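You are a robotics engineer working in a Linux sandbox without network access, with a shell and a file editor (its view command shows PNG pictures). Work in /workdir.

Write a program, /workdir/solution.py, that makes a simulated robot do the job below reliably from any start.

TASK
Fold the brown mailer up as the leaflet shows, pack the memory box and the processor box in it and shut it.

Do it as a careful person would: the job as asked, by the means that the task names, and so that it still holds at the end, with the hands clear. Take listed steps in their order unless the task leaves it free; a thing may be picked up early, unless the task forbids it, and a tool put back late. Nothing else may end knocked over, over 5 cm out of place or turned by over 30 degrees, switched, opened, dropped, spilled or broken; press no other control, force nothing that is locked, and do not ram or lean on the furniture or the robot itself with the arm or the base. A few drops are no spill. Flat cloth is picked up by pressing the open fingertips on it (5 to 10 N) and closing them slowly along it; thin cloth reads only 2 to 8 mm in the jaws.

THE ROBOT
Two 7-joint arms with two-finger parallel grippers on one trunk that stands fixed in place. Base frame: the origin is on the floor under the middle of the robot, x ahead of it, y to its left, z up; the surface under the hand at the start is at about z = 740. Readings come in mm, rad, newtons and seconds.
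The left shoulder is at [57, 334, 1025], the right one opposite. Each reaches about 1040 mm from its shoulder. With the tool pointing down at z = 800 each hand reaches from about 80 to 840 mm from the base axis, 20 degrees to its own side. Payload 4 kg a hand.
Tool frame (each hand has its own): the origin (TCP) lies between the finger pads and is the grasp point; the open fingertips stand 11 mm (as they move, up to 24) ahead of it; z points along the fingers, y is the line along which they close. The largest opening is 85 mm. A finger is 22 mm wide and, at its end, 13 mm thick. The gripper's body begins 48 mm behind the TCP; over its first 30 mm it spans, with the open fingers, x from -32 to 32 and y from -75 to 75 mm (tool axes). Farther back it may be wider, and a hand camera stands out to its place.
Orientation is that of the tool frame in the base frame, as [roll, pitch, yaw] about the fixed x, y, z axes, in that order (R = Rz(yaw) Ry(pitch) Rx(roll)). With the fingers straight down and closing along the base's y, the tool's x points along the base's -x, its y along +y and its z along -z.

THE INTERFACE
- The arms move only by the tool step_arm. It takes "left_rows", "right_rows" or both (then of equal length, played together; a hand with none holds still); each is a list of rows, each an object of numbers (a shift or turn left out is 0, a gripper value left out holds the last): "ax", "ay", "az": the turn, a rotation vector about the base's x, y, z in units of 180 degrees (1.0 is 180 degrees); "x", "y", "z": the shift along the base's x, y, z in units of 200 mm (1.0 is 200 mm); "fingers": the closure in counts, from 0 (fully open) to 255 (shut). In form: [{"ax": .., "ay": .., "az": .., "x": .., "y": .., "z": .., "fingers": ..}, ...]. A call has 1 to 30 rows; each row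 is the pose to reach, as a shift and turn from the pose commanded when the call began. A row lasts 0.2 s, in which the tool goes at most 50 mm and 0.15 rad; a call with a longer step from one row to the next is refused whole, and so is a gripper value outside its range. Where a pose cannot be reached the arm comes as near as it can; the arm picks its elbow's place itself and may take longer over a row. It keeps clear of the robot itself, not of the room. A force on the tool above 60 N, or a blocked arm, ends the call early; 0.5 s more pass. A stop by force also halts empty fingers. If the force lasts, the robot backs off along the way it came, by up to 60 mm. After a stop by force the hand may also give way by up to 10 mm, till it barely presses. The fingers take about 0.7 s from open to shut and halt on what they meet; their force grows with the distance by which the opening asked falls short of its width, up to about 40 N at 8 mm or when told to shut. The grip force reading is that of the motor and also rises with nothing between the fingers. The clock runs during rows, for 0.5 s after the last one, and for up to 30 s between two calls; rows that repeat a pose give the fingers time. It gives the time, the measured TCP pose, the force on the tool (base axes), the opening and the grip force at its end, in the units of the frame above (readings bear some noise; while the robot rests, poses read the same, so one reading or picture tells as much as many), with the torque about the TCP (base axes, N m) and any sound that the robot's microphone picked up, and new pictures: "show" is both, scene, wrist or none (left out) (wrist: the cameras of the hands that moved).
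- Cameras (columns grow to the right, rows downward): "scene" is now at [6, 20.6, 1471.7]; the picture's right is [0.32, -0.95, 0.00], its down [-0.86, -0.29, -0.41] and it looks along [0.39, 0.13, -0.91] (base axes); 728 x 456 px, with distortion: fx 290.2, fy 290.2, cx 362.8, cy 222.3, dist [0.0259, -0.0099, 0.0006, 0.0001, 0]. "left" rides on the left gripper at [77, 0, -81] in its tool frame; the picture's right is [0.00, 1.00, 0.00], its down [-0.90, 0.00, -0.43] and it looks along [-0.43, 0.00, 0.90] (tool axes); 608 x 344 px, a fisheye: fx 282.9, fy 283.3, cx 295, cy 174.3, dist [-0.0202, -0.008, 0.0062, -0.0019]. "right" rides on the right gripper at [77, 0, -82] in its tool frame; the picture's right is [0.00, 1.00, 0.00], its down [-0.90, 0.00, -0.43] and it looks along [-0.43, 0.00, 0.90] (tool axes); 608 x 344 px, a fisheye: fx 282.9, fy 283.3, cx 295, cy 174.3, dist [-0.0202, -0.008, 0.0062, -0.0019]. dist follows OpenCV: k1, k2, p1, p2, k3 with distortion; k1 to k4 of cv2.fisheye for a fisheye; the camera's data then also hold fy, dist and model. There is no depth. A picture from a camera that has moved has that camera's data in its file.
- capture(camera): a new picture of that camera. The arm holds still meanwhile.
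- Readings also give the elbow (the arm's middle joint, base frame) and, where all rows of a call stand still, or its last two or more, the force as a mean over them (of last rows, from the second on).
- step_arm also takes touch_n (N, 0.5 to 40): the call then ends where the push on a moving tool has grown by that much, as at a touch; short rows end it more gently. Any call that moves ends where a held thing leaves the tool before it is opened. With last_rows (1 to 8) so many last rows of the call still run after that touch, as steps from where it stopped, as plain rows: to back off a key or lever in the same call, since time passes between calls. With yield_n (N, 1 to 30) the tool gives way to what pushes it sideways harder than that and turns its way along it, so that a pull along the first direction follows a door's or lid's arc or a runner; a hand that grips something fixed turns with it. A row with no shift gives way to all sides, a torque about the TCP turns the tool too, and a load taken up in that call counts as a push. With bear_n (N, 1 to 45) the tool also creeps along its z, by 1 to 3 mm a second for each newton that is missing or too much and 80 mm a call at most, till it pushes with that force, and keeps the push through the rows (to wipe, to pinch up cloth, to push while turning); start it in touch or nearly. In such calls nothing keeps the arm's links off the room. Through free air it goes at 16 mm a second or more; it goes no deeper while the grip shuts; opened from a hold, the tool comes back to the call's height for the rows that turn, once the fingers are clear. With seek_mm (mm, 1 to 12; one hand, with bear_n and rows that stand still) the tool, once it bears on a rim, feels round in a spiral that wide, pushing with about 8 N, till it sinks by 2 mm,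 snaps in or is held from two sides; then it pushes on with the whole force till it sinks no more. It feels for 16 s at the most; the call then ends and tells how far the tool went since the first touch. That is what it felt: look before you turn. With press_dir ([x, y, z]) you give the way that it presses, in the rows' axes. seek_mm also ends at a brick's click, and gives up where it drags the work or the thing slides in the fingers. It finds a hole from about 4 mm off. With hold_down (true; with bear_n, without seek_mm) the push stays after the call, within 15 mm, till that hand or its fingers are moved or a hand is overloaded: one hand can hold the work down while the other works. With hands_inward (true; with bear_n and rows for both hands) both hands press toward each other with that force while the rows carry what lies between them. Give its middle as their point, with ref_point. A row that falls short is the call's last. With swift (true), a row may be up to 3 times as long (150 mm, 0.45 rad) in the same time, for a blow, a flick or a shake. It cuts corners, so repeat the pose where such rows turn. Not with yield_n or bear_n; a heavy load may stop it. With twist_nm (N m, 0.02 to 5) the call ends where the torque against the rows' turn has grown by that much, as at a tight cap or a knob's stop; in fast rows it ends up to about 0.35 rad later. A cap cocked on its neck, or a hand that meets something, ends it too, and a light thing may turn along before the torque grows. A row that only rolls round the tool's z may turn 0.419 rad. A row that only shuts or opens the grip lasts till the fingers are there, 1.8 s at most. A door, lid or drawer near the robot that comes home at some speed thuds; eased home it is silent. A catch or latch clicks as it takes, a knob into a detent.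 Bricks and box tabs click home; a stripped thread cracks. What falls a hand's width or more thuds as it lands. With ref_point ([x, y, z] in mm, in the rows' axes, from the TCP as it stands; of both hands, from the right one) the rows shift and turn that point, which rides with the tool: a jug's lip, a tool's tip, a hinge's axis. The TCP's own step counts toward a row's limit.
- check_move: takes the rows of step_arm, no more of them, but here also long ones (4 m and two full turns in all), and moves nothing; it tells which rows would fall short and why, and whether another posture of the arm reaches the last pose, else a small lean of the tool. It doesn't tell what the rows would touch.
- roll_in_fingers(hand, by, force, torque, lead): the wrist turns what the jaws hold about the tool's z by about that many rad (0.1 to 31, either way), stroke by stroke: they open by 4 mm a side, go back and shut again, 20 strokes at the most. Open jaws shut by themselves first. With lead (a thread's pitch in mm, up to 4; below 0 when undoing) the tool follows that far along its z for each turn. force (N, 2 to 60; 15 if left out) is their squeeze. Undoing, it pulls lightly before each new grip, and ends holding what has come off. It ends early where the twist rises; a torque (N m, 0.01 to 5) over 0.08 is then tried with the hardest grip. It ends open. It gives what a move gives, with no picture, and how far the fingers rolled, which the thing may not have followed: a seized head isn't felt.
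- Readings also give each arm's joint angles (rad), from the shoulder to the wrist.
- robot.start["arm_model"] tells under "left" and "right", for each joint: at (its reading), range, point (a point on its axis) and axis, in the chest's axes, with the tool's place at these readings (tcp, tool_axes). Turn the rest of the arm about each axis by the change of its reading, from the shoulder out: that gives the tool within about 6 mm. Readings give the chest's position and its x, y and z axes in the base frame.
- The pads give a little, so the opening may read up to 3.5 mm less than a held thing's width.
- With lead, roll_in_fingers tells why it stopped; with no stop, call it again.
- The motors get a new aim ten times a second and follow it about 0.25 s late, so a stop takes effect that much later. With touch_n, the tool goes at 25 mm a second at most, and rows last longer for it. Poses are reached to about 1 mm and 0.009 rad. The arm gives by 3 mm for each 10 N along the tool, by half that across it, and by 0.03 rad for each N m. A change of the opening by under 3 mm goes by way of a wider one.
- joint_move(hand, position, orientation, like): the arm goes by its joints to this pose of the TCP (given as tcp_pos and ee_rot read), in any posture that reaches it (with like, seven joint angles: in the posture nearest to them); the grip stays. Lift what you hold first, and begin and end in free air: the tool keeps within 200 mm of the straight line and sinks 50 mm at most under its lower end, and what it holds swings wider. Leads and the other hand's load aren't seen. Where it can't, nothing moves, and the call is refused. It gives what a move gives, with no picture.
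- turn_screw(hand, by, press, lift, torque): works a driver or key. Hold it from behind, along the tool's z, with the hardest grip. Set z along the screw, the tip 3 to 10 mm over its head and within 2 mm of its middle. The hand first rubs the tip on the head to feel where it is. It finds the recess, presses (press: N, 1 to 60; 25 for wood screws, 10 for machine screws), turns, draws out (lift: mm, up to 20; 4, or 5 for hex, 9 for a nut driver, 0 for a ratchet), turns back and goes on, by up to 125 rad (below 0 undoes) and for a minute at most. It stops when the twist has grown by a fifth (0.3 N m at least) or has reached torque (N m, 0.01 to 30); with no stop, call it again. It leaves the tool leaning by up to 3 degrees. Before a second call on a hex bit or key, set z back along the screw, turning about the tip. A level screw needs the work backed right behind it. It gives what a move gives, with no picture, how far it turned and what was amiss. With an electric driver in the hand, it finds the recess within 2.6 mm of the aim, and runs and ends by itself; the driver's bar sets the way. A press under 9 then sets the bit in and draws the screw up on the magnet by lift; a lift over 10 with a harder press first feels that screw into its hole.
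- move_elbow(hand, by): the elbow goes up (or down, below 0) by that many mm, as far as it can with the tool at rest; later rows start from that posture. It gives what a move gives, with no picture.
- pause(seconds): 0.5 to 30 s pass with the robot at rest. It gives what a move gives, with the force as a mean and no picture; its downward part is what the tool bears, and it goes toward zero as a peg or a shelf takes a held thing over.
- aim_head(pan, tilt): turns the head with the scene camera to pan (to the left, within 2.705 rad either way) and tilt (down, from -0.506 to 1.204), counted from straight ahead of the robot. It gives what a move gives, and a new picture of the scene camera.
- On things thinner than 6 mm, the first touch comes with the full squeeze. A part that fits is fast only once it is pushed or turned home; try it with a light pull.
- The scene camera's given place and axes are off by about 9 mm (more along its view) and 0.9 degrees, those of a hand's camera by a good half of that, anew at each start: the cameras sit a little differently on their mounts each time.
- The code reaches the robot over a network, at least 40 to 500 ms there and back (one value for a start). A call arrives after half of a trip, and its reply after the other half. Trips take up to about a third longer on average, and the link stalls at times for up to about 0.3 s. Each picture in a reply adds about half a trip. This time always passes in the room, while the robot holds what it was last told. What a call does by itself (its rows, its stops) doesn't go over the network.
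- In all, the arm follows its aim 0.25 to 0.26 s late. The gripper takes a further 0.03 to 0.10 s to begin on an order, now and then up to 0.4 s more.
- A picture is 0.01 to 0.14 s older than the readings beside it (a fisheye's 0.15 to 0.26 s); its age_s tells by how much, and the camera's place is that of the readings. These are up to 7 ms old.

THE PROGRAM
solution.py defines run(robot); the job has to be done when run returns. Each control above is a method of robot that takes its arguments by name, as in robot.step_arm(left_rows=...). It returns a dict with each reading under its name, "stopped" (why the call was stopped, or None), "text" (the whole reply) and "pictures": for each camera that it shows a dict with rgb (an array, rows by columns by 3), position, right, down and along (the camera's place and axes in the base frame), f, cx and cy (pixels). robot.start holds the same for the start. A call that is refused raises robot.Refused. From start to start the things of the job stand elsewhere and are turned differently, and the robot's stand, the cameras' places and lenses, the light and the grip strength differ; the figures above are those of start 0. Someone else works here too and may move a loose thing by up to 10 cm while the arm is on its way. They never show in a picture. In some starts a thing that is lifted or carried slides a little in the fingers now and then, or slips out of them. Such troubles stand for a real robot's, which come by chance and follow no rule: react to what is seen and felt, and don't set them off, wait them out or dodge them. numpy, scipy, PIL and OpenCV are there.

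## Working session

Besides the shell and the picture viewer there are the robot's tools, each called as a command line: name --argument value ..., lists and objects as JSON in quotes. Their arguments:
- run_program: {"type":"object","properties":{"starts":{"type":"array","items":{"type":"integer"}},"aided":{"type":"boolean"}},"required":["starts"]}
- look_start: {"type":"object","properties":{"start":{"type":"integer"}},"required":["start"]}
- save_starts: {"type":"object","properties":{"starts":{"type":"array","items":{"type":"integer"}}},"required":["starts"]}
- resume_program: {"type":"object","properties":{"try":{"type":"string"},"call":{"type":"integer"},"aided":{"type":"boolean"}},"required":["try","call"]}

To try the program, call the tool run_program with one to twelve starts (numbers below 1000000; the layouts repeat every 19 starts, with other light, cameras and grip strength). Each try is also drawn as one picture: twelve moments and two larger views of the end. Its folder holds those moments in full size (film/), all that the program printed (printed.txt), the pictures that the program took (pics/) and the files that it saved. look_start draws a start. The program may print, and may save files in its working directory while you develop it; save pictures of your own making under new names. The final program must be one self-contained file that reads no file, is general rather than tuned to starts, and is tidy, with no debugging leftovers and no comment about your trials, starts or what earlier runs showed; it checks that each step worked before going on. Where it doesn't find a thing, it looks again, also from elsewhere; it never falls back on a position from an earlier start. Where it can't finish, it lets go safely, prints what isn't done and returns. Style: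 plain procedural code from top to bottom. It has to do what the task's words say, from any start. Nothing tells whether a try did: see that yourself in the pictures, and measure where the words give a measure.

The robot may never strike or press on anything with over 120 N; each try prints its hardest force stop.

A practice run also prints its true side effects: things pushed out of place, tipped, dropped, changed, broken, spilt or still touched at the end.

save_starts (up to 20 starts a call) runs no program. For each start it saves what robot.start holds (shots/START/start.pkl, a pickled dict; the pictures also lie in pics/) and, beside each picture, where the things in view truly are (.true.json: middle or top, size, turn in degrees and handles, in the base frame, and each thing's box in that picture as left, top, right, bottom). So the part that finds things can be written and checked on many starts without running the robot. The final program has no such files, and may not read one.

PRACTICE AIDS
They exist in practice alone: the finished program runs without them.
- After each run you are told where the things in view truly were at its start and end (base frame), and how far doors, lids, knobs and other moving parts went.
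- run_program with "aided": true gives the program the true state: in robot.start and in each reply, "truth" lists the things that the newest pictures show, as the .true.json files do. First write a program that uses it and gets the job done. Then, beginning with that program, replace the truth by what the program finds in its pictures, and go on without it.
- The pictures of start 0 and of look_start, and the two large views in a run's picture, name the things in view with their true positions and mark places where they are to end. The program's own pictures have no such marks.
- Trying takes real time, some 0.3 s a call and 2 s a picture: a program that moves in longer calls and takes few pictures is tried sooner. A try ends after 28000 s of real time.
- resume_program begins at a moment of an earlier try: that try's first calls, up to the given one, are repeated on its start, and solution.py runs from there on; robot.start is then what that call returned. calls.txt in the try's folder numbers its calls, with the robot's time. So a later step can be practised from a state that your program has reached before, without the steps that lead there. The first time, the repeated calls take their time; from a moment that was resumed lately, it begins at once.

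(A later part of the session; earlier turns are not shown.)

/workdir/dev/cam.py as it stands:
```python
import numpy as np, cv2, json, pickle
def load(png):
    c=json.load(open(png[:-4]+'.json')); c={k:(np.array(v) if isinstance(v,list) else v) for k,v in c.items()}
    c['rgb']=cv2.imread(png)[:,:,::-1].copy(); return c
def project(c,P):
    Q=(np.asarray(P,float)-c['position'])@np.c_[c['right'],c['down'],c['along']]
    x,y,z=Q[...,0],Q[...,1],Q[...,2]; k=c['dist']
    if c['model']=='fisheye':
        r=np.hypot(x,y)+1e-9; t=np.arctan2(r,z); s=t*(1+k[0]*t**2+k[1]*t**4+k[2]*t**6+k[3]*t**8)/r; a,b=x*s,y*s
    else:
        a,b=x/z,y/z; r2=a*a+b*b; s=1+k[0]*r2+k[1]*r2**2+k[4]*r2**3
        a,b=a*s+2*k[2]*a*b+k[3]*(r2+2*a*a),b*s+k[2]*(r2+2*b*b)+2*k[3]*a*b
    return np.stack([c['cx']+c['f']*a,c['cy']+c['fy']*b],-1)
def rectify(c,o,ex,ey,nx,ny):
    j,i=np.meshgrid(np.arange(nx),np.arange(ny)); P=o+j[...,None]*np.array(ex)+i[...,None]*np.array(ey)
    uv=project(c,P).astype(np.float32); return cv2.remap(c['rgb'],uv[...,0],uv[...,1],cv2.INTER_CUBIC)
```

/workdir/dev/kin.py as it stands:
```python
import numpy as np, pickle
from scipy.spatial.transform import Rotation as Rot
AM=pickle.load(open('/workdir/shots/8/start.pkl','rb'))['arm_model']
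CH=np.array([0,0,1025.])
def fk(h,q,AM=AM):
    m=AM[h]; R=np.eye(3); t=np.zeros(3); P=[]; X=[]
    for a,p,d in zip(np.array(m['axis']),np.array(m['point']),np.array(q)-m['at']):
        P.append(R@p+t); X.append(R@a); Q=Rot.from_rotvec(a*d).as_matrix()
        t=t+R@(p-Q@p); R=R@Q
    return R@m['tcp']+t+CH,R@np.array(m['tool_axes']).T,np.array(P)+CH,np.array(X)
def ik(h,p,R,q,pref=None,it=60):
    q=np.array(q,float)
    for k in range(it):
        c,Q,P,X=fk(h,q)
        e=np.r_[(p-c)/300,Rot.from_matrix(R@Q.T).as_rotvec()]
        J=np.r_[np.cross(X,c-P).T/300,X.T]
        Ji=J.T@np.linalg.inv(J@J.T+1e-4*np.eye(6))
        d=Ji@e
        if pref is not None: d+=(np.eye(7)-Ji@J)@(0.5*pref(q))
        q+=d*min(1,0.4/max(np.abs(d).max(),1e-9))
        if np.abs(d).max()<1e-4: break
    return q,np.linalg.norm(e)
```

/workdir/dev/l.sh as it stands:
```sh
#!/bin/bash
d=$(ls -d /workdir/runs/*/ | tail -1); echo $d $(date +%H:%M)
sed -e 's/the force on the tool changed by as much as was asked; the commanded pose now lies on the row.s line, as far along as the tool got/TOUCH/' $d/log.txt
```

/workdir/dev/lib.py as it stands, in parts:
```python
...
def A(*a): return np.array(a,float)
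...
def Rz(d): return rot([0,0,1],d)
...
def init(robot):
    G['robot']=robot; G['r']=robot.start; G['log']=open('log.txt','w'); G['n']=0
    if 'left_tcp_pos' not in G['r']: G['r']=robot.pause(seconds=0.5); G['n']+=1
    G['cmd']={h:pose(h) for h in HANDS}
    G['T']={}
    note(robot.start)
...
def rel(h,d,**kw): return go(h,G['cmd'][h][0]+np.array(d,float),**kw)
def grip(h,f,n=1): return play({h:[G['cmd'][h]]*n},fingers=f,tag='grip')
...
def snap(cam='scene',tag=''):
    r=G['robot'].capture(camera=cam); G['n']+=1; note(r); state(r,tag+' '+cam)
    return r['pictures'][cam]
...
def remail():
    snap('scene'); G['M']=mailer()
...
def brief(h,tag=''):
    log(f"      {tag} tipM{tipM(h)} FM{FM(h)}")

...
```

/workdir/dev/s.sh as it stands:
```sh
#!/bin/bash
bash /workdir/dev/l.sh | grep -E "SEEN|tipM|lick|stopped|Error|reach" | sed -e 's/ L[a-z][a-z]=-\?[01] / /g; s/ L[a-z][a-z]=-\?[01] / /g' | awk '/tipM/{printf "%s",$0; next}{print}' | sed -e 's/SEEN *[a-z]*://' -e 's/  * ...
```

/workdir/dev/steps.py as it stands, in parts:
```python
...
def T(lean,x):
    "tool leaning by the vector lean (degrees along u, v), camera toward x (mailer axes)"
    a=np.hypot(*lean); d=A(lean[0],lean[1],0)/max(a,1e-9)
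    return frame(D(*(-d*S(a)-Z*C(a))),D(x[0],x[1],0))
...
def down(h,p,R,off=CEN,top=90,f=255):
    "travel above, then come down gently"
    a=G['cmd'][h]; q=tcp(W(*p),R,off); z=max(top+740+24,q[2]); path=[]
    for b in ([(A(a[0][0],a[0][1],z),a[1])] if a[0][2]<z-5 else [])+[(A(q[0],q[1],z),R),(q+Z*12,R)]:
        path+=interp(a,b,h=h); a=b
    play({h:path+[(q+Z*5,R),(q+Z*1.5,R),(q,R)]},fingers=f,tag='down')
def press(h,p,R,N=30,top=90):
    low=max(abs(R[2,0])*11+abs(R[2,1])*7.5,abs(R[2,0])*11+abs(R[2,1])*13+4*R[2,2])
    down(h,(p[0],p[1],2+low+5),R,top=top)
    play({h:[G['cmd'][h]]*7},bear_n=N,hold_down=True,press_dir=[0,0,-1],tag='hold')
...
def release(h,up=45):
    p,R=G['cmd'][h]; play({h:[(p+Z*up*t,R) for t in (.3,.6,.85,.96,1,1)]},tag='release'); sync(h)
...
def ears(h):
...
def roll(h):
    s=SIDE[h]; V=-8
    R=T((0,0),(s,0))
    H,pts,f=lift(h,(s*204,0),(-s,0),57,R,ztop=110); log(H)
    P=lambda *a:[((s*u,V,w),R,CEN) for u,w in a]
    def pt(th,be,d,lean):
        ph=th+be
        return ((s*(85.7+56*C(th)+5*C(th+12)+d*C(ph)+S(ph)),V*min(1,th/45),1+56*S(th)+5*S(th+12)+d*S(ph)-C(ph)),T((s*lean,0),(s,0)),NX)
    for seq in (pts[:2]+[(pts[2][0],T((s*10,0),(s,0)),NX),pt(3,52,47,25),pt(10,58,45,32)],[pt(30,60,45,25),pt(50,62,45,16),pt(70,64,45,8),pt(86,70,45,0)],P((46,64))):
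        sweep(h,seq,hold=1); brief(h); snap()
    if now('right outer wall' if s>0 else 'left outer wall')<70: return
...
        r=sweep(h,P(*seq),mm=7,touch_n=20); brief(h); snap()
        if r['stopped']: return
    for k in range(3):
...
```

```bash
cd /workdir && bash dev/s.sh
```

```text
[1] ([325.0, -161.0, 741.0], -91.0, 0) F=82 B=76 Lfe=-10 Liw=0 Rfe=-9 Rbe=-1 Row=0
 tipM[ 63.3 -25.3 15.9] FM[-0.1 -0. 0. ][5] ([325.0, -161.0, 741.0], -91.0, 0) F=76 B=76 Lfe=-10 Rfe=141 Rbe=-1 Row=0 Rwt=-0 Riw=-0
 tipM[62.1 26.9 14.9] FM[ 1.2 -0.8 0.4][9] ([326.0, -162.0, 741.0], -91.0, 0) F=74 B=74 Lfe=-10 Rfe=74 Rbe=143 Row=0 Rwt=-0 Riw=-0 Rwg=0
[12] ([326.0, -162.0, 741.0], -91.0, 0) F=74 B=70 Lfe=-10 Rfe=74 Rbe=74 Row=0 Rwt=-0 Riw=-0 Rwg=0
[16] 203.6 table R p[ 320.8 -382.2 764. ] e[0.4 0.1 0. ] a[ 0.1 -0.2 0.1] F[-0.2 0.6 0.5] g0.0 stopped in row 5 (right hand): TOUCH
 tipM[214.9 0.2 0.1] FM[ 9.6 -0.3 0.7] tipM[209.4 0.4 24.6] FM[13.7 -1.5 4.4] tipM[173.8 0.9 49.2] FM[3. 0.2 6.2][20] ([326.0, -162.0, 741.0], -91.0, 0) F=74 B=70 Lfe=-10 Rfe=74 Rbe=74 Row=-0 Rwt=4 Riw=68
 tipM[59.1 -6.3 80. ] FM[0.4 0.6 0.7][22] ([326.0, -162.0, 741.0], -91.0, 0) F=74 B=70 Lfe=-10 Lwg=1 Rfe=74 Rbe=74 Row=0 Rwg=0
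 tipM[45.7 -8.8 63.5] FM[-0.3 -0.2 -1.4][24] ([326.0, -162.0, 741.0], -91.0, 0) F=74 B=70 Lfe=-10 Lwg=1 Rfe=74 Rbe=74 Row=0 Rwg=0
```

```bash
cd /workdir && python3 - <<'E'
s=open('dev/steps.py').read()
s=s.replace("(pts[:2]+[(pts[2][0],T((s*10,0),(s,0)),NX),pt(3,52,47,25),pt(10,58,45,32)],","(pts+[(pts[-1][0],T((s*20,0),(s,0)),NX),pt(10,56,44,32)],")
s=s.replace("pt(30,60,45,25),pt(50,62,45,16),pt(70,64,45,8),pt(86,70,45,0)","pt(30,58,44,25),pt(50,60,44,16),pt(70,64,44,8),pt(86,70,44,0)")
open('dev/steps.py','w').write(s)
E
cat > solution.py <<'E'
import sys; sys.path.insert(0,'/workdir/dev')
from steps import *
def run(robot):
    init(robot); remail()
    rel('right',[0,-40,60])
    roll('right')
E
```

```text
(no output)
```

resume_program --try "036_start10" --call 81 --aided true

```text
start 10: the program ran to its end; ended at 229 s after 27 calls; force stops 1, the hardest at 60 N; side effects: mailer is still touched; mailer right inner is still touched; picture: runs/037_start10/film.png
truly, at the start (base frame, mm): brown mailer middle [455.0, -89.0, 741.0], turned 176.0 degrees; memory box middle [321.0, 141.0, 748.0], turned -135.0 degrees; brown mailer inside top [454.0, -93.0, 742.0], turned 176.0 degrees; processor box middle [457.0, 129.0, 748.0], turned -18.0 degrees; key switch middle [439.0, 274.0, 756.0], turned -90.0 degrees; key switch middle [439.0, 316.0, 756.0], turned -90.0 degrees; small knob middle [483.0, 402.0, 748.0], turned -90.0 degrees; key switch middle [395.0, 274.0, 756.0], turned -90.0 degrees; key switch middle [395.0, 316.0, 756.0], turned -90.0 degrees; rubber stamp middle [635.0, 115.0, 779.0], turned -100.0 degrees; leaflet middle [737.0, 460.0, 873.0], turned -90.0 degrees; switch holder middle [373.0, 295.0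, 747.0], turned -90.0 degrees; small knob middle [483.0, 460.0, 748.0], turned -90.0 degrees; brown mailer lid middle [444.0, -245.0, 741.0], turned to -0.0 degrees (shut 90.0, open 0.0); key switch middle [351.0, 274.0, 756.0], turned -90.0 degrees; key switch middle [351.0, 316.0, 756.0], turned -90.0 degrees
truly, at the end (base frame, mm): brown mailer middle [323.0, -203.0, 741.0], turned -90.0 degrees; memory box middle [321.0, 141.0, 748.0], turned -135.0 degrees; brown mailer inside top [327.0, -203.0, 742.0], turned -90.0 degrees; processor box middle [457.0, 129.0, 748.0], turned -18.0 degrees; brown mailer left outer wall middle [322.0, -89.0, 741.0], turned to 0.3 degrees (shut 90.0, open 0.0); brown mailer right inner wall middle [323.0, -271.0, 796.0], turned to 87.2 degrees (shut 90.0, open 0.0); brown mailer front wall middle [265.0, -204.0, 768.0], turned to 74.8 degrees (shut 90.0, open 0.0); brown mailer left back ear middle [383.0, -97.0, 765.0], turned to -0.7 degrees (shut 90.0, open 0.0); brown mailer back wall middle [384.0, -203.0, 767.0], turned to 68.3 degrees (shut 90.0, open 0.0); brown mailer right outer wall middle [323.0, -294.0, 769.0], turned to 79.9 degrees (shut 90.0, open 0.0); brown mailer left wall top middle [322.0, -59.0, 741.0], turned to 0.3 degrees (shut 90.0, open 0.0); brown mailer right front ear middle [287.0, -288.0, 772.0], turned to 86.2 degrees (shut 90.0, open 0.0); brown mailer left front ear middle [261.0, -98.0, 766.0], turned to -8.4 degrees (shut 90.0, open 0.0); brown mailer right back ear middle [364.0, -288.0, 774.0], turned to 85.2 degrees (shut 90.0, open 0.0); brown mailer right wall top middle [323.0, -298.0, 799.0], turned to 23.2 degrees (shut 90.0, open 0.0); brown mailer left inner wall middle [322.0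, -29.0, 742.0], turned to -0.1 degrees (shut 90.0, open 0.0)
truly, parts that move: brown mailer lid turns from 90 (shut) to 0 (open) degrees: -0 at the start, -0 to 0.8 on the way, 0.7 at the end; brown mailer back wall turns from 90 (shut) to 0 (open) degrees: 76.4 at the start, 68.3 to 76.4 on the way, 68.3 at the end; brown mailer front wall turns from 90 (shut) to 0 (open) degrees: 82.3 at the start, 73 to 82.3 on the way, 74.8 at the end; brown mailer left outer wall turns from 90 (shut) to 0 (open) degrees: 0 at the start, 0 to 0.3 on the way, 0.3 at the end; brown mailer left back ear turns from 90 (shut) to 0 (open) degrees: -0.8 at the start, -0.8 to -0.7 on the way, -0.7 at the end; brown mailer left front ear turns from 90 (shut) to 0 (open) degrees: -9.7 at the start, -9.7 to -8.4 on the way, -8.4 at the end; brown mailer left wall top turns from 90 (shut) to 0 (open) degrees: 1.3 at the start, 0.3 to 1.3 on the way, 0.3 at the end; brown mailer left lid wing turns from 90 (shut) to 0 (open) degrees: 1.2 at the start, 1.1 to 1.2 on the way, 1.1 at the end
```

```bash
cd /workdir && bash dev/s.sh
```

```text
[1] ([326.0, -162.0, 741.0], -91.0, 0) F=74 B=71 Lfe=-10 Rfe=73 Rbe=74 Row=0 Rwt=-0 Riw=-0 Rwg=0
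[5] 203.5 table R p[ 323. -383.4 763.8] e[1. 0.1 0. ] a[-0.1 0.1 -0.1] F[ 0.2 -0.3 -0.1] g0.0 stopped in row 5 (right hand): TOUCH
 tipM[213.7 0.9 0. ] FM[ 6.6 -1.9 1.4] tipM[208.8 1.1 24.2] FM[10.5 -0.6 4. ] tipM[173.2 -0.8 46.8] FM[0.5 0.2 0.2][9] ([326.0, -162.0, 741.0], -91.0, 0) F=74 B=71 Lfe=-10 Rfe=73 Rbe=74 Row=14 Rwt=9 Riw=39
 tipM[60.6 -6.9 79.9] FM[ 0.9 -0.3 1.1][11] ([326.0, -162.0, 741.0], -91.0, 0) F=73 B=69 Lfe=-10 Rfe=96 Rbe=95 Row=92 Rwt=12 Riw=48 Rwg=0
 tipM[45.4 -9.1 63.5] FM[ 1. -0.7 1.1][13] ([326.0, -162.0, 741.0], -91.0, 0) F=73 B=69 Lfe=-10 Rfe=106 Rbe=103 Row=95 Rwt=14 Riw=70
 tipM[42.3 -9.1 40.9] FM[ 0.1 -0.4 0.1][15] ([326.0, -162.0, 741.0], -91.0, 0) F=73 B=69 Lfe=-10 Rfe=89 Rbe=89 Row=88 Rwt=11 Riw=114
 tipM[48.4 -7.2 28.1] FM[-3.4 -0.2 6.5][17] ([326.0, -162.0, 741.0], -91.0, 0) F=73 B=69 Lfe=-10 Rfe=89 Rbe=89 Row=90 Rwt=24 Riw=120
 tipM[51.4 -6.1 20.5] FM[-10.1 -2.4 12.4][19] ([326.0, -162.0, 741.0], -91.0, 0) F=73 B=69 Lfe=-10 Rfe=89 Rbe=89 Row=90 Rwt=36 Riw=118
 tipM[56.6 -5. 12.9] FM[-11.3 0.2 10.6][21] ([326.0, -163.0, 741.0], -91.0, 0) F=74 B=69 Lfe=-10 Rfe=90 Rbe=89 Row=90 Rwt=43 Riw=120
 tipM[59.4 -4.9 11.9] FM[-11.5 0.1 7.7][23] ([326.0, -163.0, 741.0], -91.0, 0) F=74 B=69 Lfe=-10 Rfe=89 Rbe=89 Row=90 Rwt=47 Riw=119
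 tipM[61.7 -4.8 11.2] FM[-12.7 0.8 6.9][25] ([326.0, -164.0, 741.0], -91.0, 0) F=75 B=68 Lfe=-10 Rfe=89 Rbe=89 Row=90 Rwt=48 Riw=119
[26] 228.6 R p[ 320.1 -224. 776. ] e[0. 0. 0.] a[0. 0. 0.] F[1.3 1. 2.2] g0.0 stopped in row 2 (left hand): the force on the tool passed its limit at 60 N (the readings are from after the stop); the commanded pose is now the measured one
 tipM[61.8 -4.5 12.1] FM[-1. 1.3 2.2][27] ([323.0, -203.0, 741.0], -90.0, 0) F=75 B=68 Lfe=-8 Liw=-0 Rfe=86 Rbe=85 Row=80 Rwt=23 Riw=87
```

```bash
cd /workdir && python3 - <<'E'
import sys,json,glob; sys.path.insert(0,'dev')
import cam,numpy as np,cv2
from lib import Rz,A
ims=[]
for s,c_ in ((8,'right'),(4,'right')):
    f=glob.glob(f'shots/{s}/pics/*{c_}.png')[0]; c=cam.load(f)
    t=[x for x in json.load(open(f[:-4]+'.true.json')) if x['name']=='brown mailer'] if isinstance(json.load(open(f[:-4]+'.true.json')),list) else None
    m=t[0]; R=Rz(m['yaw']); o=A(m['centre'][0],m['centre'][1],742)
    im=cam.rectify(c,o+R@A(60,220,0),R@A(.4,0,0),R@A(0,-.4,0),400,850)
    for u in range(60,220,20): cv2.line(im,(int((u-60)/.4),0),(int((u-60)/.4),850),(0,255,0),1) if u%40==0 else 0
    ims.append(im)
cv2.imwrite('tmp/a.png',cv2.convertScaleAbs(np.hstack(ims)[:,:,::-1],alpha=1.4))
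E
```

```text
Traceback (most recent call last):
  File "<stdin>", line 8, in <module>
TypeError: 'NoneType' object is not subscriptable
```

View /workdir/tmp/a.png

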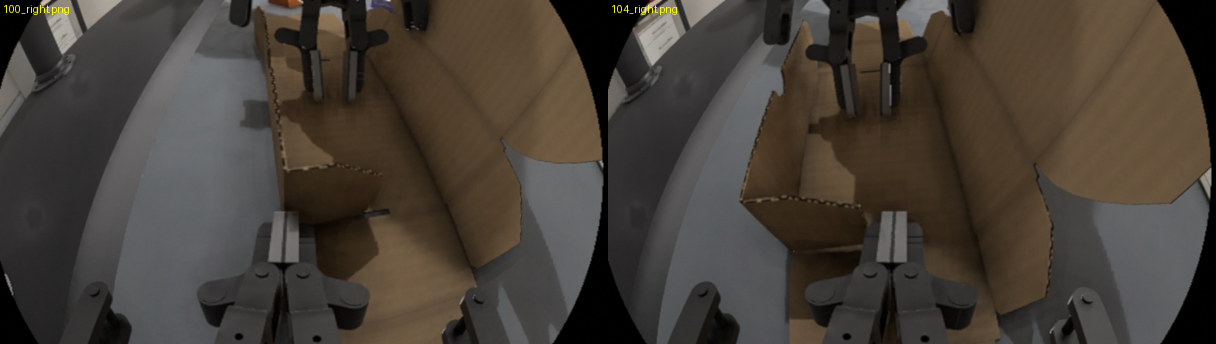

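```bash
cd /workdir && cat dev/lib.py && cat solution.py
```

```text
import numpy as np, pickle, time
from scipy.spatial.transform import Rotation as Rot
np.set_printoptions(precision=1,suppress=True,linewidth=200)
G={}
HANDS=('left','right')
LOG=None
def log(*a):
    print(*a,file=G['log'],flush=True)
def A(*a): return np.array(a,float)
def unit(v): v=np.array(v,float); return v/np.linalg.norm(v)
def rv(v): return Rot.from_rotvec(v).as_matrix()
def rot(axis,deg): return rv(unit(axis)*np.radians(deg))
def Rx(d): return rot([1,0,0],d)
def Ry(d): return rot([0,1,0],d)
def Rz(d): return rot([0,0,1],d)
def frame(z,x):
    z=unit(z); x=np.array(x,float); x=unit(x-z*(x@z))
    return np.c_[x,np.cross(z,x),z]
DOWN=frame([0,0,-1],[-1,0,0])
def pose(h,r=None):
    r=r or G['r']
    return np.array(r[h+'_tcp_pos'],float), Rot.from_euler('xyz',r[h+'_ee_rot']).as_matrix()
def force(h): return np.array(G['r'][h+'_contact_force'],float)
def init(robot):
    G['robot']=robot; G['r']=robot.start; G['log']=open('log.txt','w'); G['n']=0
    if 'left_tcp_pos' not in G['r']: G['r']=robot.pause(seconds=0.5); G['n']+=1
    G['cmd']={h:pose(h) for h in HANDS}
    G['T']={}
    note(robot.start)
def note(r):
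    for t in r.get('truth') or []: G['T'][t['name']]=t
def extra(r):
    keep=[l for l in r['text'].split('\n') if not l.startswith(('time:','left_','right_','chest','head pan','left joints','right joints','stops so far'))]
    return ' | '.join(keep)
def report(tag,hands):
    r=G['r']; s=f"[{G['n']}] {r['time']:.1f} {tag}"
    for h in hands:
        p,R=pose(h); pc,Rc=G['cmd'][h]
        s+=f" {h[0].upper()} p{p} e{p-pc} a{np.degrees(Rot.from_matrix(R@Rc.T).as_rotvec())} F{force(h)} g{r[h+'_finger_gap']}"
    log(s,extra(r))
    with open('joints.txt','a') as f: print(G['n'],*[x for h in HANDS for x in list(r[h+'_tcp_pos'])+list(r[h+'_ee_rot'])+list(r[h+'_joint angles'])+list(r[h+'_elbow'])],file=f)
FWD=frame([0,0,-1],[1,0,0])
def split(h,R):
    z=R[:,2]; ax=np.cross([0,0,-1],z); s=np.linalg.norm(ax)
    t=ax/s*np.arctan2(s,-z[2]) if s>1e-9 else np.zeros(3)
    x=rv(t).T@R[:,0]; mid=55 if h=='right' else -55
    return t,(np.degrees(np.arctan2(x[1],x[0]))-mid+180)%360-180+mid
def interp(a,b,mm=45,rad=0.14,n=None,h=None):
    d=b[0]-a[0]; w=Rot.from_matrix(b[1]@a[1].T).as_rotvec()
    if h and np.linalg.norm(w)>0.3:
        (t0,y0),(t1,y1)=split(h,a[1]),split(h,b[1])
        n=n or int(max(np.linalg.norm(d)/mm,np.hypot(np.linalg.norm(t1-t0),np.radians(y1-y0))*1.15/rad))+1
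        while True:
            out=[(a[0]+d*k/n,rv(t0+(t1-t0)*k/n)@Rz(y0+(y1-y0)*k/n)@FWD) for k in range(0,n+1)]
            if max(Rot.from_matrix(q[1]@r[1].T).magnitude() for q,r in zip(out,out[1:]))<0.148: return out[1:]
            n+=1
    n=n or int(max(np.linalg.norm(d)/mm,np.linalg.norm(w)/rad))+1
    return [(a[0]+d*k/n,rv(w*k/n)@a[1]) for k in range(1,n+1)]
def play(paths,fingers=None,tag='',**opt):
    """paths: hand -> list of (p,R[,fingers])"""
    n=max(len(v) for v in paths.values())
    paths={h:list(v)+[v[-1]]*(n-len(v)) for h,v in paths.items()}
    i=0
    while i<n:
        m=min(30,n-i)
        for h,v in paths.items():
            for k in range(m):
                if Rot.from_matrix(v[i+k][1]@G['cmd'][h][1].T).magnitude()>2.9: m=k; break
        kw={}
        for h,v in paths.items():
            p0,R0=G['cmd'][h]; rows=[]
            for q in v[i:i+m]:
                d=(q[0]-p0)/200; w=Rot.from_matrix(q[1]@R0.T).as_rotvec()/np.pi
                row=dict(x=d[0],y=d[1],z=d[2],ax=w[0],ay=w[1],az=w[2])
                if len(q)>2 and q[2] is not None: row['fingers']=q[2]
                elif fingers is not None: row['fingers']=fingers
                rows.append({k:float(x) for k,x in row.items()})
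            kw[h+'_rows']=rows
        r=G['robot'].step_arm(**kw,**opt); G['r']=r; G['n']+=1; note(r)
        for h,v in paths.items():
            pts=[G['cmd'][h]]+[q[:2] for q in v[i:i+m]]
            G['cmd'][h]=pts[-1]
            if r['stopped'] and "on the row's line" in r['text']:
                p=pose(h)[0]; best=None
                for a,b in zip(pts,pts[1:]):
                    d=b[0]-a[0]; t=np.clip((p-a[0])@d/max(d@d,1e-9),0,1); q=a[0]+t*d; e=np.linalg.norm(q-p)
                    if best is None or e<best[0]: best=(e,q,rv(t*Rot.from_matrix(b[1]@a[1].T).as_rotvec())@a[1])
                G['cmd'][h]=best[1:]
            elif r['stopped'] or 'bear_n' in opt: G['cmd'][h]=pose(h)
        report(tag,paths)
        for h,v in paths.items():
            if not r['stopped'] and not opt and i+m==n and n>1 and np.linalg.norm(v[-1][0]-v[-2][0])<2 and np.linalg.norm(force(h))<1.8:
                G['cmd'][h]=(G['cmd'][h][0]+0.7*(pose(h)[0]-G['cmd'][h][0]),G['cmd'][h][1])
        if 'out of reach' in r['text'] or 'kept clear' in r['text']:
            if not G.get('lax'): raise RuntimeError('reach: '+extra(r))
            for h in paths: G['cmd'][h]=pose(h)
        if r['stopped']: break
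        i+=m
    return r
def go(h,p,R=None,mm=45,rad=0.14,hold=0,**kw):
    a=G['cmd'][h]; b=(np.array(p,float),a[1] if R is None else R)
    return play({h:interp(a,b,mm,rad,h=h)+[b]*hold},**kw)
def via(h,pts,mm=45,rad=0.14,hold=0,**kw):
    a=G['cmd'][h]; path=[]
    for q in pts:
        b=(np.array(q[0],float),a[1] if q[1] is None else q[1]); f=q[2] if len(q)>2 else None
        path+=[x+(f,) for x in interp(a,b,mm,rad,h=h)]; a=b
    return play({h:path+[path[-1]]*hold},**kw)
def rel(h,d,**kw): return go(h,G['cmd'][h][0]+np.array(d,float),**kw)
def grip(h,f,n=1): return play({h:[G['cmd'][h]]*n},fingers=f,tag='grip')
def pause(s=0.5,hands=HANDS):
    G['r']=G['robot'].pause(seconds=s); G['n']+=1; report('pause',hands)
SHORT={'front wall':'F','back wall':'B','lid':'Lid','tuck flap':'Tk'}
for s in ('left','right'):
    for k,v in {'front ear':'fe','back ear':'be','outer wall':'ow','wall top':'wt','inner wall':'iw','lid wing':'wg'}.items(): SHORT[s+' '+k]=s[0].upper()+v
def snap(cam='scene',tag=''):
    r=G['robot'].capture(camera=cam); G['n']+=1; note(r); state(r,tag+' '+cam)
    return r['pictures'][cam]
def state(r,tag):
    T={t['name']:t for t in r.get('truth') or []}
    m=T.get('brown mailer')
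    log(f"[{G['n']}] SEEN {tag}:",(m['centre'],m['yaw'],m['tilt']) if m else '',' '.join(f"{v}={T['brown mailer '+k]['now']:.0f}" for k,v in SHORT.items() if 'brown mailer '+k in T))
def mailer():
    m=G['T']['brown mailer']; return A(m['centre'][0],m['centre'][1],740),Rz(m['yaw'])
TIP=23.9
def W(u,v,w):
    o,R=G['M']; return o+R@A(u,v,w)
def D(u,v,w): return G['M'][1]@A(u,v,w)
def tcp(tip,R,off=(0,0,TIP)): return np.array(tip,float)-R@np.array(off,float)
def remail():
    snap('scene'); G['M']=mailer()
def FM(h): return G['M'][1].T@force(h)
def tipM(h,off=(0,0,TIP)):
    p,R=pose(h); return G['M'][1].T@(p+R@np.array(off,float)-G['M'][0])
def brief(h,tag=''):
    log(f"      {tag} tipM{tipM(h)} FM{FM(h)}")

def now(k): return G['T']['brown mailer '+k]['now']
def hold(h,u,v,R,N=25):
    go(h,tcp(W(u,v,14),R),R,fingers=255)
    rel(h,[0,0,-20],mm=3,touch_n=3,tag='touch')
    play({h:[G['cmd'][h]]*4},bear_n=N,hold_down=True,press_dir=[0,0,-1],tag='hold')
def unhold(h,up=40):
    rel(h,[0,0,up],mm=12,hold=2); G['cmd'][h]=(pose(h)[0],G['cmd'][h][1])
def edge_lift(h,edge,n,L,top,R,off=11,Fn=8):
    """edge: (u,v) of the edge; n: inward direction in mailer axes"""
    n=A(n[0],n[1],0); t=np.cross([0,0,1],n); e=A(edge[0],edge[1],0)
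    go(h,tcp(W(*(e-n*(off+5)+A(0,0,8))),R),R,fingers=255,hold=1)
    rel(h,[0,0,-14],mm=2,touch_n=2,tag='table')
    rel(h,D(*n*12),mm=1,touch_n=3,tag='edge')
    for k in range(5):
        F=FM(h)
        if abs(-F@n-Fn)<2: break
        rel(h,D(*(t*(F@t)*0.3+n*np.clip((Fn+F@n)*0.3,-2,2))),mm=0.7,hold=3); brief(h,'pre')
    prev=0
    for al in top:
        p0=G['cmd'][h][0]; F=FM(h); Fr=-(F@n)*np.cos(np.radians(prev))+F[2]*np.sin(np.radians(prev))
        c=t*(F@t)*0.3+(n*np.cos(np.radians(prev))-A(0,0,np.sin(np.radians(prev))))*np.clip((Fn-Fr)*0.2,-1,1)
        path=[(p0+D(*(c*(k+1)/8+n*L*(np.cos(np.radians(prev))-np.cos(np.radians(x)))+A(0,0,L*(np.sin(np.radians(x))-np.sin(np.radians(prev)))))),R) for k,x in enumerate(np.linspace(prev,al,9)[1:])]
        play({h:path+[path[-1]]*3}); brief(h,al); prev=al
import sys; sys.path.insert(0,'/workdir/dev')
from steps import *
def run(robot):
    init(robot); remail()
    rel('right',[0,-40,60])
    roll('right')
```

```bash
cd /workdir && cat dev/steps.py && cat dev/s.sh dev/l.sh
```

```text
from lib import *
import kin
S=lambda d: np.sin(np.radians(d))
C=lambda d: np.cos(np.radians(d))
Z=A(0,0,1); CEN=(0,0,TIP); NX=(-11,0,TIP); PX=(11,0,TIP)
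SIDE={'right':1,'left':-1}; OTHER={'right':'left','left':'right'}
def T(lean,x):
    "tool leaning by the vector lean (degrees along u, v), camera toward x (mailer axes)"
    a=np.hypot(*lean); d=A(lean[0],lean[1],0)/max(a,1e-9)
    return frame(D(*(-d*S(a)-Z*C(a))),D(x[0],x[1],0))
def both(**k):
    n=max(len(interp(G['cmd'][h],q,h=h)) for h,q in k.items() if h in HANDS)
    return play({h:interp(G['cmd'][h],q,n=n,h=h) for h,q in k.items() if h in HANDS},fingers=k.get('fingers'))
def sweep(h,pts,mm=10,hold=2,**kw):
    """pts: (point in mailer axes,R,off[,fingers]) of a tool point"""
    return via(h,[(tcp(W(*q[0]),q[1],q[2]),q[1])+tuple(q[3:]) for q in pts],mm=mm,hold=hold,**kw)
def down(h,p,R,off=CEN,top=90,f=255):
    "travel above, then come down gently"
    a=G['cmd'][h]; q=tcp(W(*p),R,off); z=max(top+740+24,q[2]); path=[]
    for b in ([(A(a[0][0],a[0][1],z),a[1])] if a[0][2]<z-5 else [])+[(A(q[0],q[1],z),R),(q+Z*12,R)]:
        path+=interp(a,b,h=h); a=b
    play({h:path+[(q+Z*5,R),(q+Z*1.5,R),(q,R)]},fingers=f,tag='down')
def press(h,p,R,N=30,top=90):
    low=max(abs(R[2,0])*11+abs(R[2,1])*7.5,abs(R[2,0])*11+abs(R[2,1])*13+4*R[2,2])
    down(h,(p[0],p[1],2+low+5),R,top=top)
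    play({h:[G['cmd'][h]]*7},bear_n=N,hold_down=True,press_dir=[0,0,-1],tag='hold')
def sync(h): G['cmd'][h]=(pose(h)[0],G['cmd'][h][1])
def release(h,up=45):
    p,R=G['cmd'][h]; play({h:[(p+Z*up*t,R) for t in (.3,.6,.85,.96,1,1)]},tag='release'); sync(h)
def posture(h,p,R,j3=-0.3):
    s=1 if h=='left' else -1
    w=p-R[:,2]*310-A(60,330*s,1025)
    q=A(-s*np.arctan2(w[1],w[0])+j3*0.8,0.5,j3,1.6,0.2,1.0,0)
    x=kin.fk(h,q)[1]; q[6]=np.arctan2(R[:,0]@x[:,1],R[:,0]@x[:,0])*np.sign(kin.fk(h,q)[3][6]@x[:,2])
    q,e=kin.ik(h,p,R,q,pref=lambda q:A(0,0,j3-q[2],0,0,0,0)*2)
    return (q+np.pi)%(2*np.pi)-np.pi,e
def jm(h,p,R,j3=-0.3):
    q,e=posture(h,np.array(p,float),R,j3)
    r=G['robot'].joint_move(hand=h,position=[float(x) for x in p],orientation=[float(x) for x in Rot.from_matrix(R).as_euler('xyz')],like=[float(x) for x in q])
    G['r']=r; G['n']+=1; G['cmd'][h]=(np.array(p,float),R); report('jm',[h])
def lift(h,edge,n,L,R,pre=6,top=28,ztop=90):
    """raises an edge by friction; returns the felt hinge point and the face"""
    n=A(n[0],n[1],0); e=A(edge[0],edge[1],0); f=PX if R[:,0]@D(*n)>0 else NX
    down(h,e-n*6+Z*4,R,f,top=ztop)
    rel(h,[0,0,-10],mm=2,touch_n=2,tag='table')
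    step=11
    for k in range(5):
        rel(h,D(*n*step)+Z*(0.3 if k==0 else 0),mm=3,hold=3,tag='edge'); brief(h)
        F=FM(h); Fn=-F@n-0.7*max(F[2],0)*(-F@n<5)
        if 6.5<Fn<13: break
        step=np.clip((9-Fn)*0.65,-5,5)
    H=G['M'][1].T@(G['cmd'][h][0]+R@A(*f)-G['M'][0])+n*(L-pre)
    sweep(h,[(H+(L-pre)*(Z*S(a)-n*C(a)),R,f) for a in (1,3,7,12,17,22,top)],hold=0,tag='arc'); brief(h)
    return H,[(H+(L-p)*(Z*S(a)-n*C(a)),R,f) for a,p in ((34,pre),(40,pre),(46,pre),(53,pre+1),(62,pre+3))],f
def carry(h,yaw,c,u=-30):
    R=T((0,0),(1,0))
    down(h,(u,-52,10),R,f=110)
    grip(h,255)
    o,Rm=G['M']; p,R=G['cmd'][h]; y0=np.degrees(np.arctan2(Rm[1,0],Rm[0,0])); dy=(yaw-y0+180)%360-180
    n=int(abs(dy)/6)+6; c=A(c[0],c[1],740)
    path=[(o+(c-o)*t+Rz(dy*t)@(p-o)+A(0,0,0.5),Rz(dy*t)@R) for t in np.linspace(0,1,n+1)[1:]]
    play({h:path+[(path[-1][0]-Z*2,path[-1][1])]*2})
    G['M']=(c,Rz(yaw))
def chain(b,l,t,u=20,extra=0):
    a=b+l; p=A(u,51.1+56*C(b)+(99.6+extra)*C(a),1+56*S(b)+(99.6+extra)*S(a)); z=-A(0,C(t),S(t))
    return (p-z*8,frame(D(*z),D(1,0,0)),CEN)

def back_wall():
    h,o='right','left'; U=-30
    R=T((0,0),(0,-1))
    H,pts,f=lift(h,(U,256.6),(0,-1),50,R); log(H)
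    sweep(h,pts+[(H+A(5,0,34),R,f),(H+A(10,-17,30),R,f)],hold=3); brief(h)
    sweep(h,[(H+A(20,30,40),R,f),(H+A(20,35,75),R,f)],mm=20,hold=0); snap('right')
    grip(o,150); rel(o,[0,0,70],mm=25)
    press(o,(-124,-15),T((-32,0),(-1,0)),N=35)
    q=chain(0,0,90,-10); down(h,q[0],q[1],top=70,f=50)
    grip(h,255); snap('right')
    for seq in ([(b,0,90,-10,min(1.5,b/40)) for b in range(10,101,10)],[(b,0,90,-10,1.5) for b in (110,120,130,140,146,151)],[(b,0,90,-10,1) for b in (135,120,105,90,82)]):
        sweep(h,[chain(*q) for q in seq],mm=20); brief(h); snap('scene')
    grip(h,150); rel(h,[0,0,10]); rel(h,[0,0,70],fingers=100);snap('scene')
def hold_mid(o,u=-20,cam=-1):
    s=-SIDE[o]
    R=T((-s*30,0),(s*cam,0))
    low=11*S(30)
    down(o,(s*u,0,2+low+5),R,f=195,top=100)
    play({o:[G['cmd'][o]]*7},bear_n=30,hold_down=True,press_dir=[0,0,-1],tag='hold')
def ears(h):
    s=SIDE[h]; R=T((s*62,0),(-s,0))
    down(h,(s*122,-88,15),R,top=60)
    for e,w in ((-1,54),(1,55)):
        P=lambda *a:[((s*u,e*(w-d),15),R,CEN) for u,d in a]
        sweep(h,P((145,30),(145,-30),(122,-32)) if e>0 else P((122,-24)),mm=30,hold=0)
        r=sweep(h,P((122,-13),(118,7),(106,23),(90,31),(76,32),(62,29)),mm=10,hold=2,touch_n=6); brief(h); snap(h)
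        if r['stopped']: raise RuntimeError('ear')
        sweep(h,P((90,31),(130,31)),mm=20,hold=0)
    sweep(h,[((s*160,15,70),R,CEN)],mm=30,hold=0); snap('scene')
def roll(h):
    s=SIDE[h]; V=-8
    R=T((0,0),(s,0))
    H,pts,f=lift(h,(s*204,0),(-s,0),57,R,ztop=110); log(H)
    P=lambda *a:[((s*u,V,w),R,CEN) for u,w in a]
    def pt(th,be,d,lean):
        ph=th+be
        return ((s*(85.7+56*C(th)+5*C(th+12)+d*C(ph)+S(ph)),V*min(1,th/45),1+56*S(th)+5*S(th+12)+d*S(ph)-C(ph)),T((s*lean,0),(s,0)),NX)
    for seq in (pts+[(pts[-1][0],T((s*20,0),(s,0)),NX),pt(10,56,44,32)],[pt(30,58,44,25),pt(50,60,44,16),pt(70,64,44,8),pt(86,70,44,0)],P((46,64))):
        sweep(h,seq,hold=1); brief(h); snap()
    if now('right outer wall' if s>0 else 'left outer wall')<70: return
    for seq in ([(38,62),(38,52),(42,40)],[(50,26)],[(57,15)],[(63,9)]):
        r=sweep(h,P(*seq),mm=7,touch_n=20); brief(h); snap()
        if r['stopped']: return
    for k in range(3):
        rel(h,D(s*3,0,0),mm=2,hold=3); brief(h); snap(h)
def crease(h,e,U=0,lean=0,cam=(0,-1),top=100):
    "presses the front (e=-1) or back (e=1) wall down inward"
    R=lambda a:T((0,e*a),cam); k0=np.tan(np.radians(lean))
    come=[((U,e*(98+lean*0.4+k*top*k0),38+k*top),R(lean),CEN,255) for k in (1,0.1,0)]
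    pts=[((U,e*v,w),R(lean*k),CEN) for v,w,k in ((62,40,.8),(42,41,.55),(28,32,.3),(24,24,.1),(23,19,0))]
    sweep(h,come,mm=40,hold=0)
    sweep(h,pts,mm=10,hold=2); brief(h); snap()
    sweep(h,pts[-2::-1]+come[:1:-1],mm=15,hold=0)
    sweep(h,come[:1],mm=40,hold=0); snap()
#!/bin/bash
bash /workdir/dev/l.sh | grep -E "SEEN|tipM|lick|stopped|Error|reach" | sed -e 's/ L[a-z][a-z]=-\?[01] / /g; s/ L[a-z][a-z]=-\?[01] / /g' | awk '/tipM/{printf "%s",$0; next}{print}' | sed -e 's/SEEN *[a-z]*://' -e 's/  */ /g'
#!/bin/bash
d=$(ls -d /workdir/runs/*/ | tail -1); echo $d $(date +%H:%M)
sed -e 's/the force on the tool changed by as much as was asked; the commanded pose now lies on the row.s line, as far along as the tool got/TOUCH/' $d/log.txt
```

```bash
cd /workdir && cat > solution.py <<'E'
import sys; sys.path.insert(0,'/workdir/dev')
from steps import *
def run(robot):
    init(robot); remail()
    release('left'); 
    rel('left',[0,90,90])
    press('right',(124,-15),T((32,0),(1,0)),N=35,top=110)
    remail()
    ears('left')
    remail()
    R=T((-8,0),(-1,0)); OP=(0,0,10.8)
    down('left',(-89,0,66),R,OP,top=100,f=0)
    snap('left')
    rel('left',[0,0,-16],mm=2,touch_n=5,tag='touch'); brief('left')
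    snap('left')
    rel('left',[0,0,-2],mm=2,hold=2); brief('left')
    for f in (30,60,90,110):
        grip('left',f,3); brief('left'); snap('scene')
    snap('left')
E
```

```text
(no output)
```

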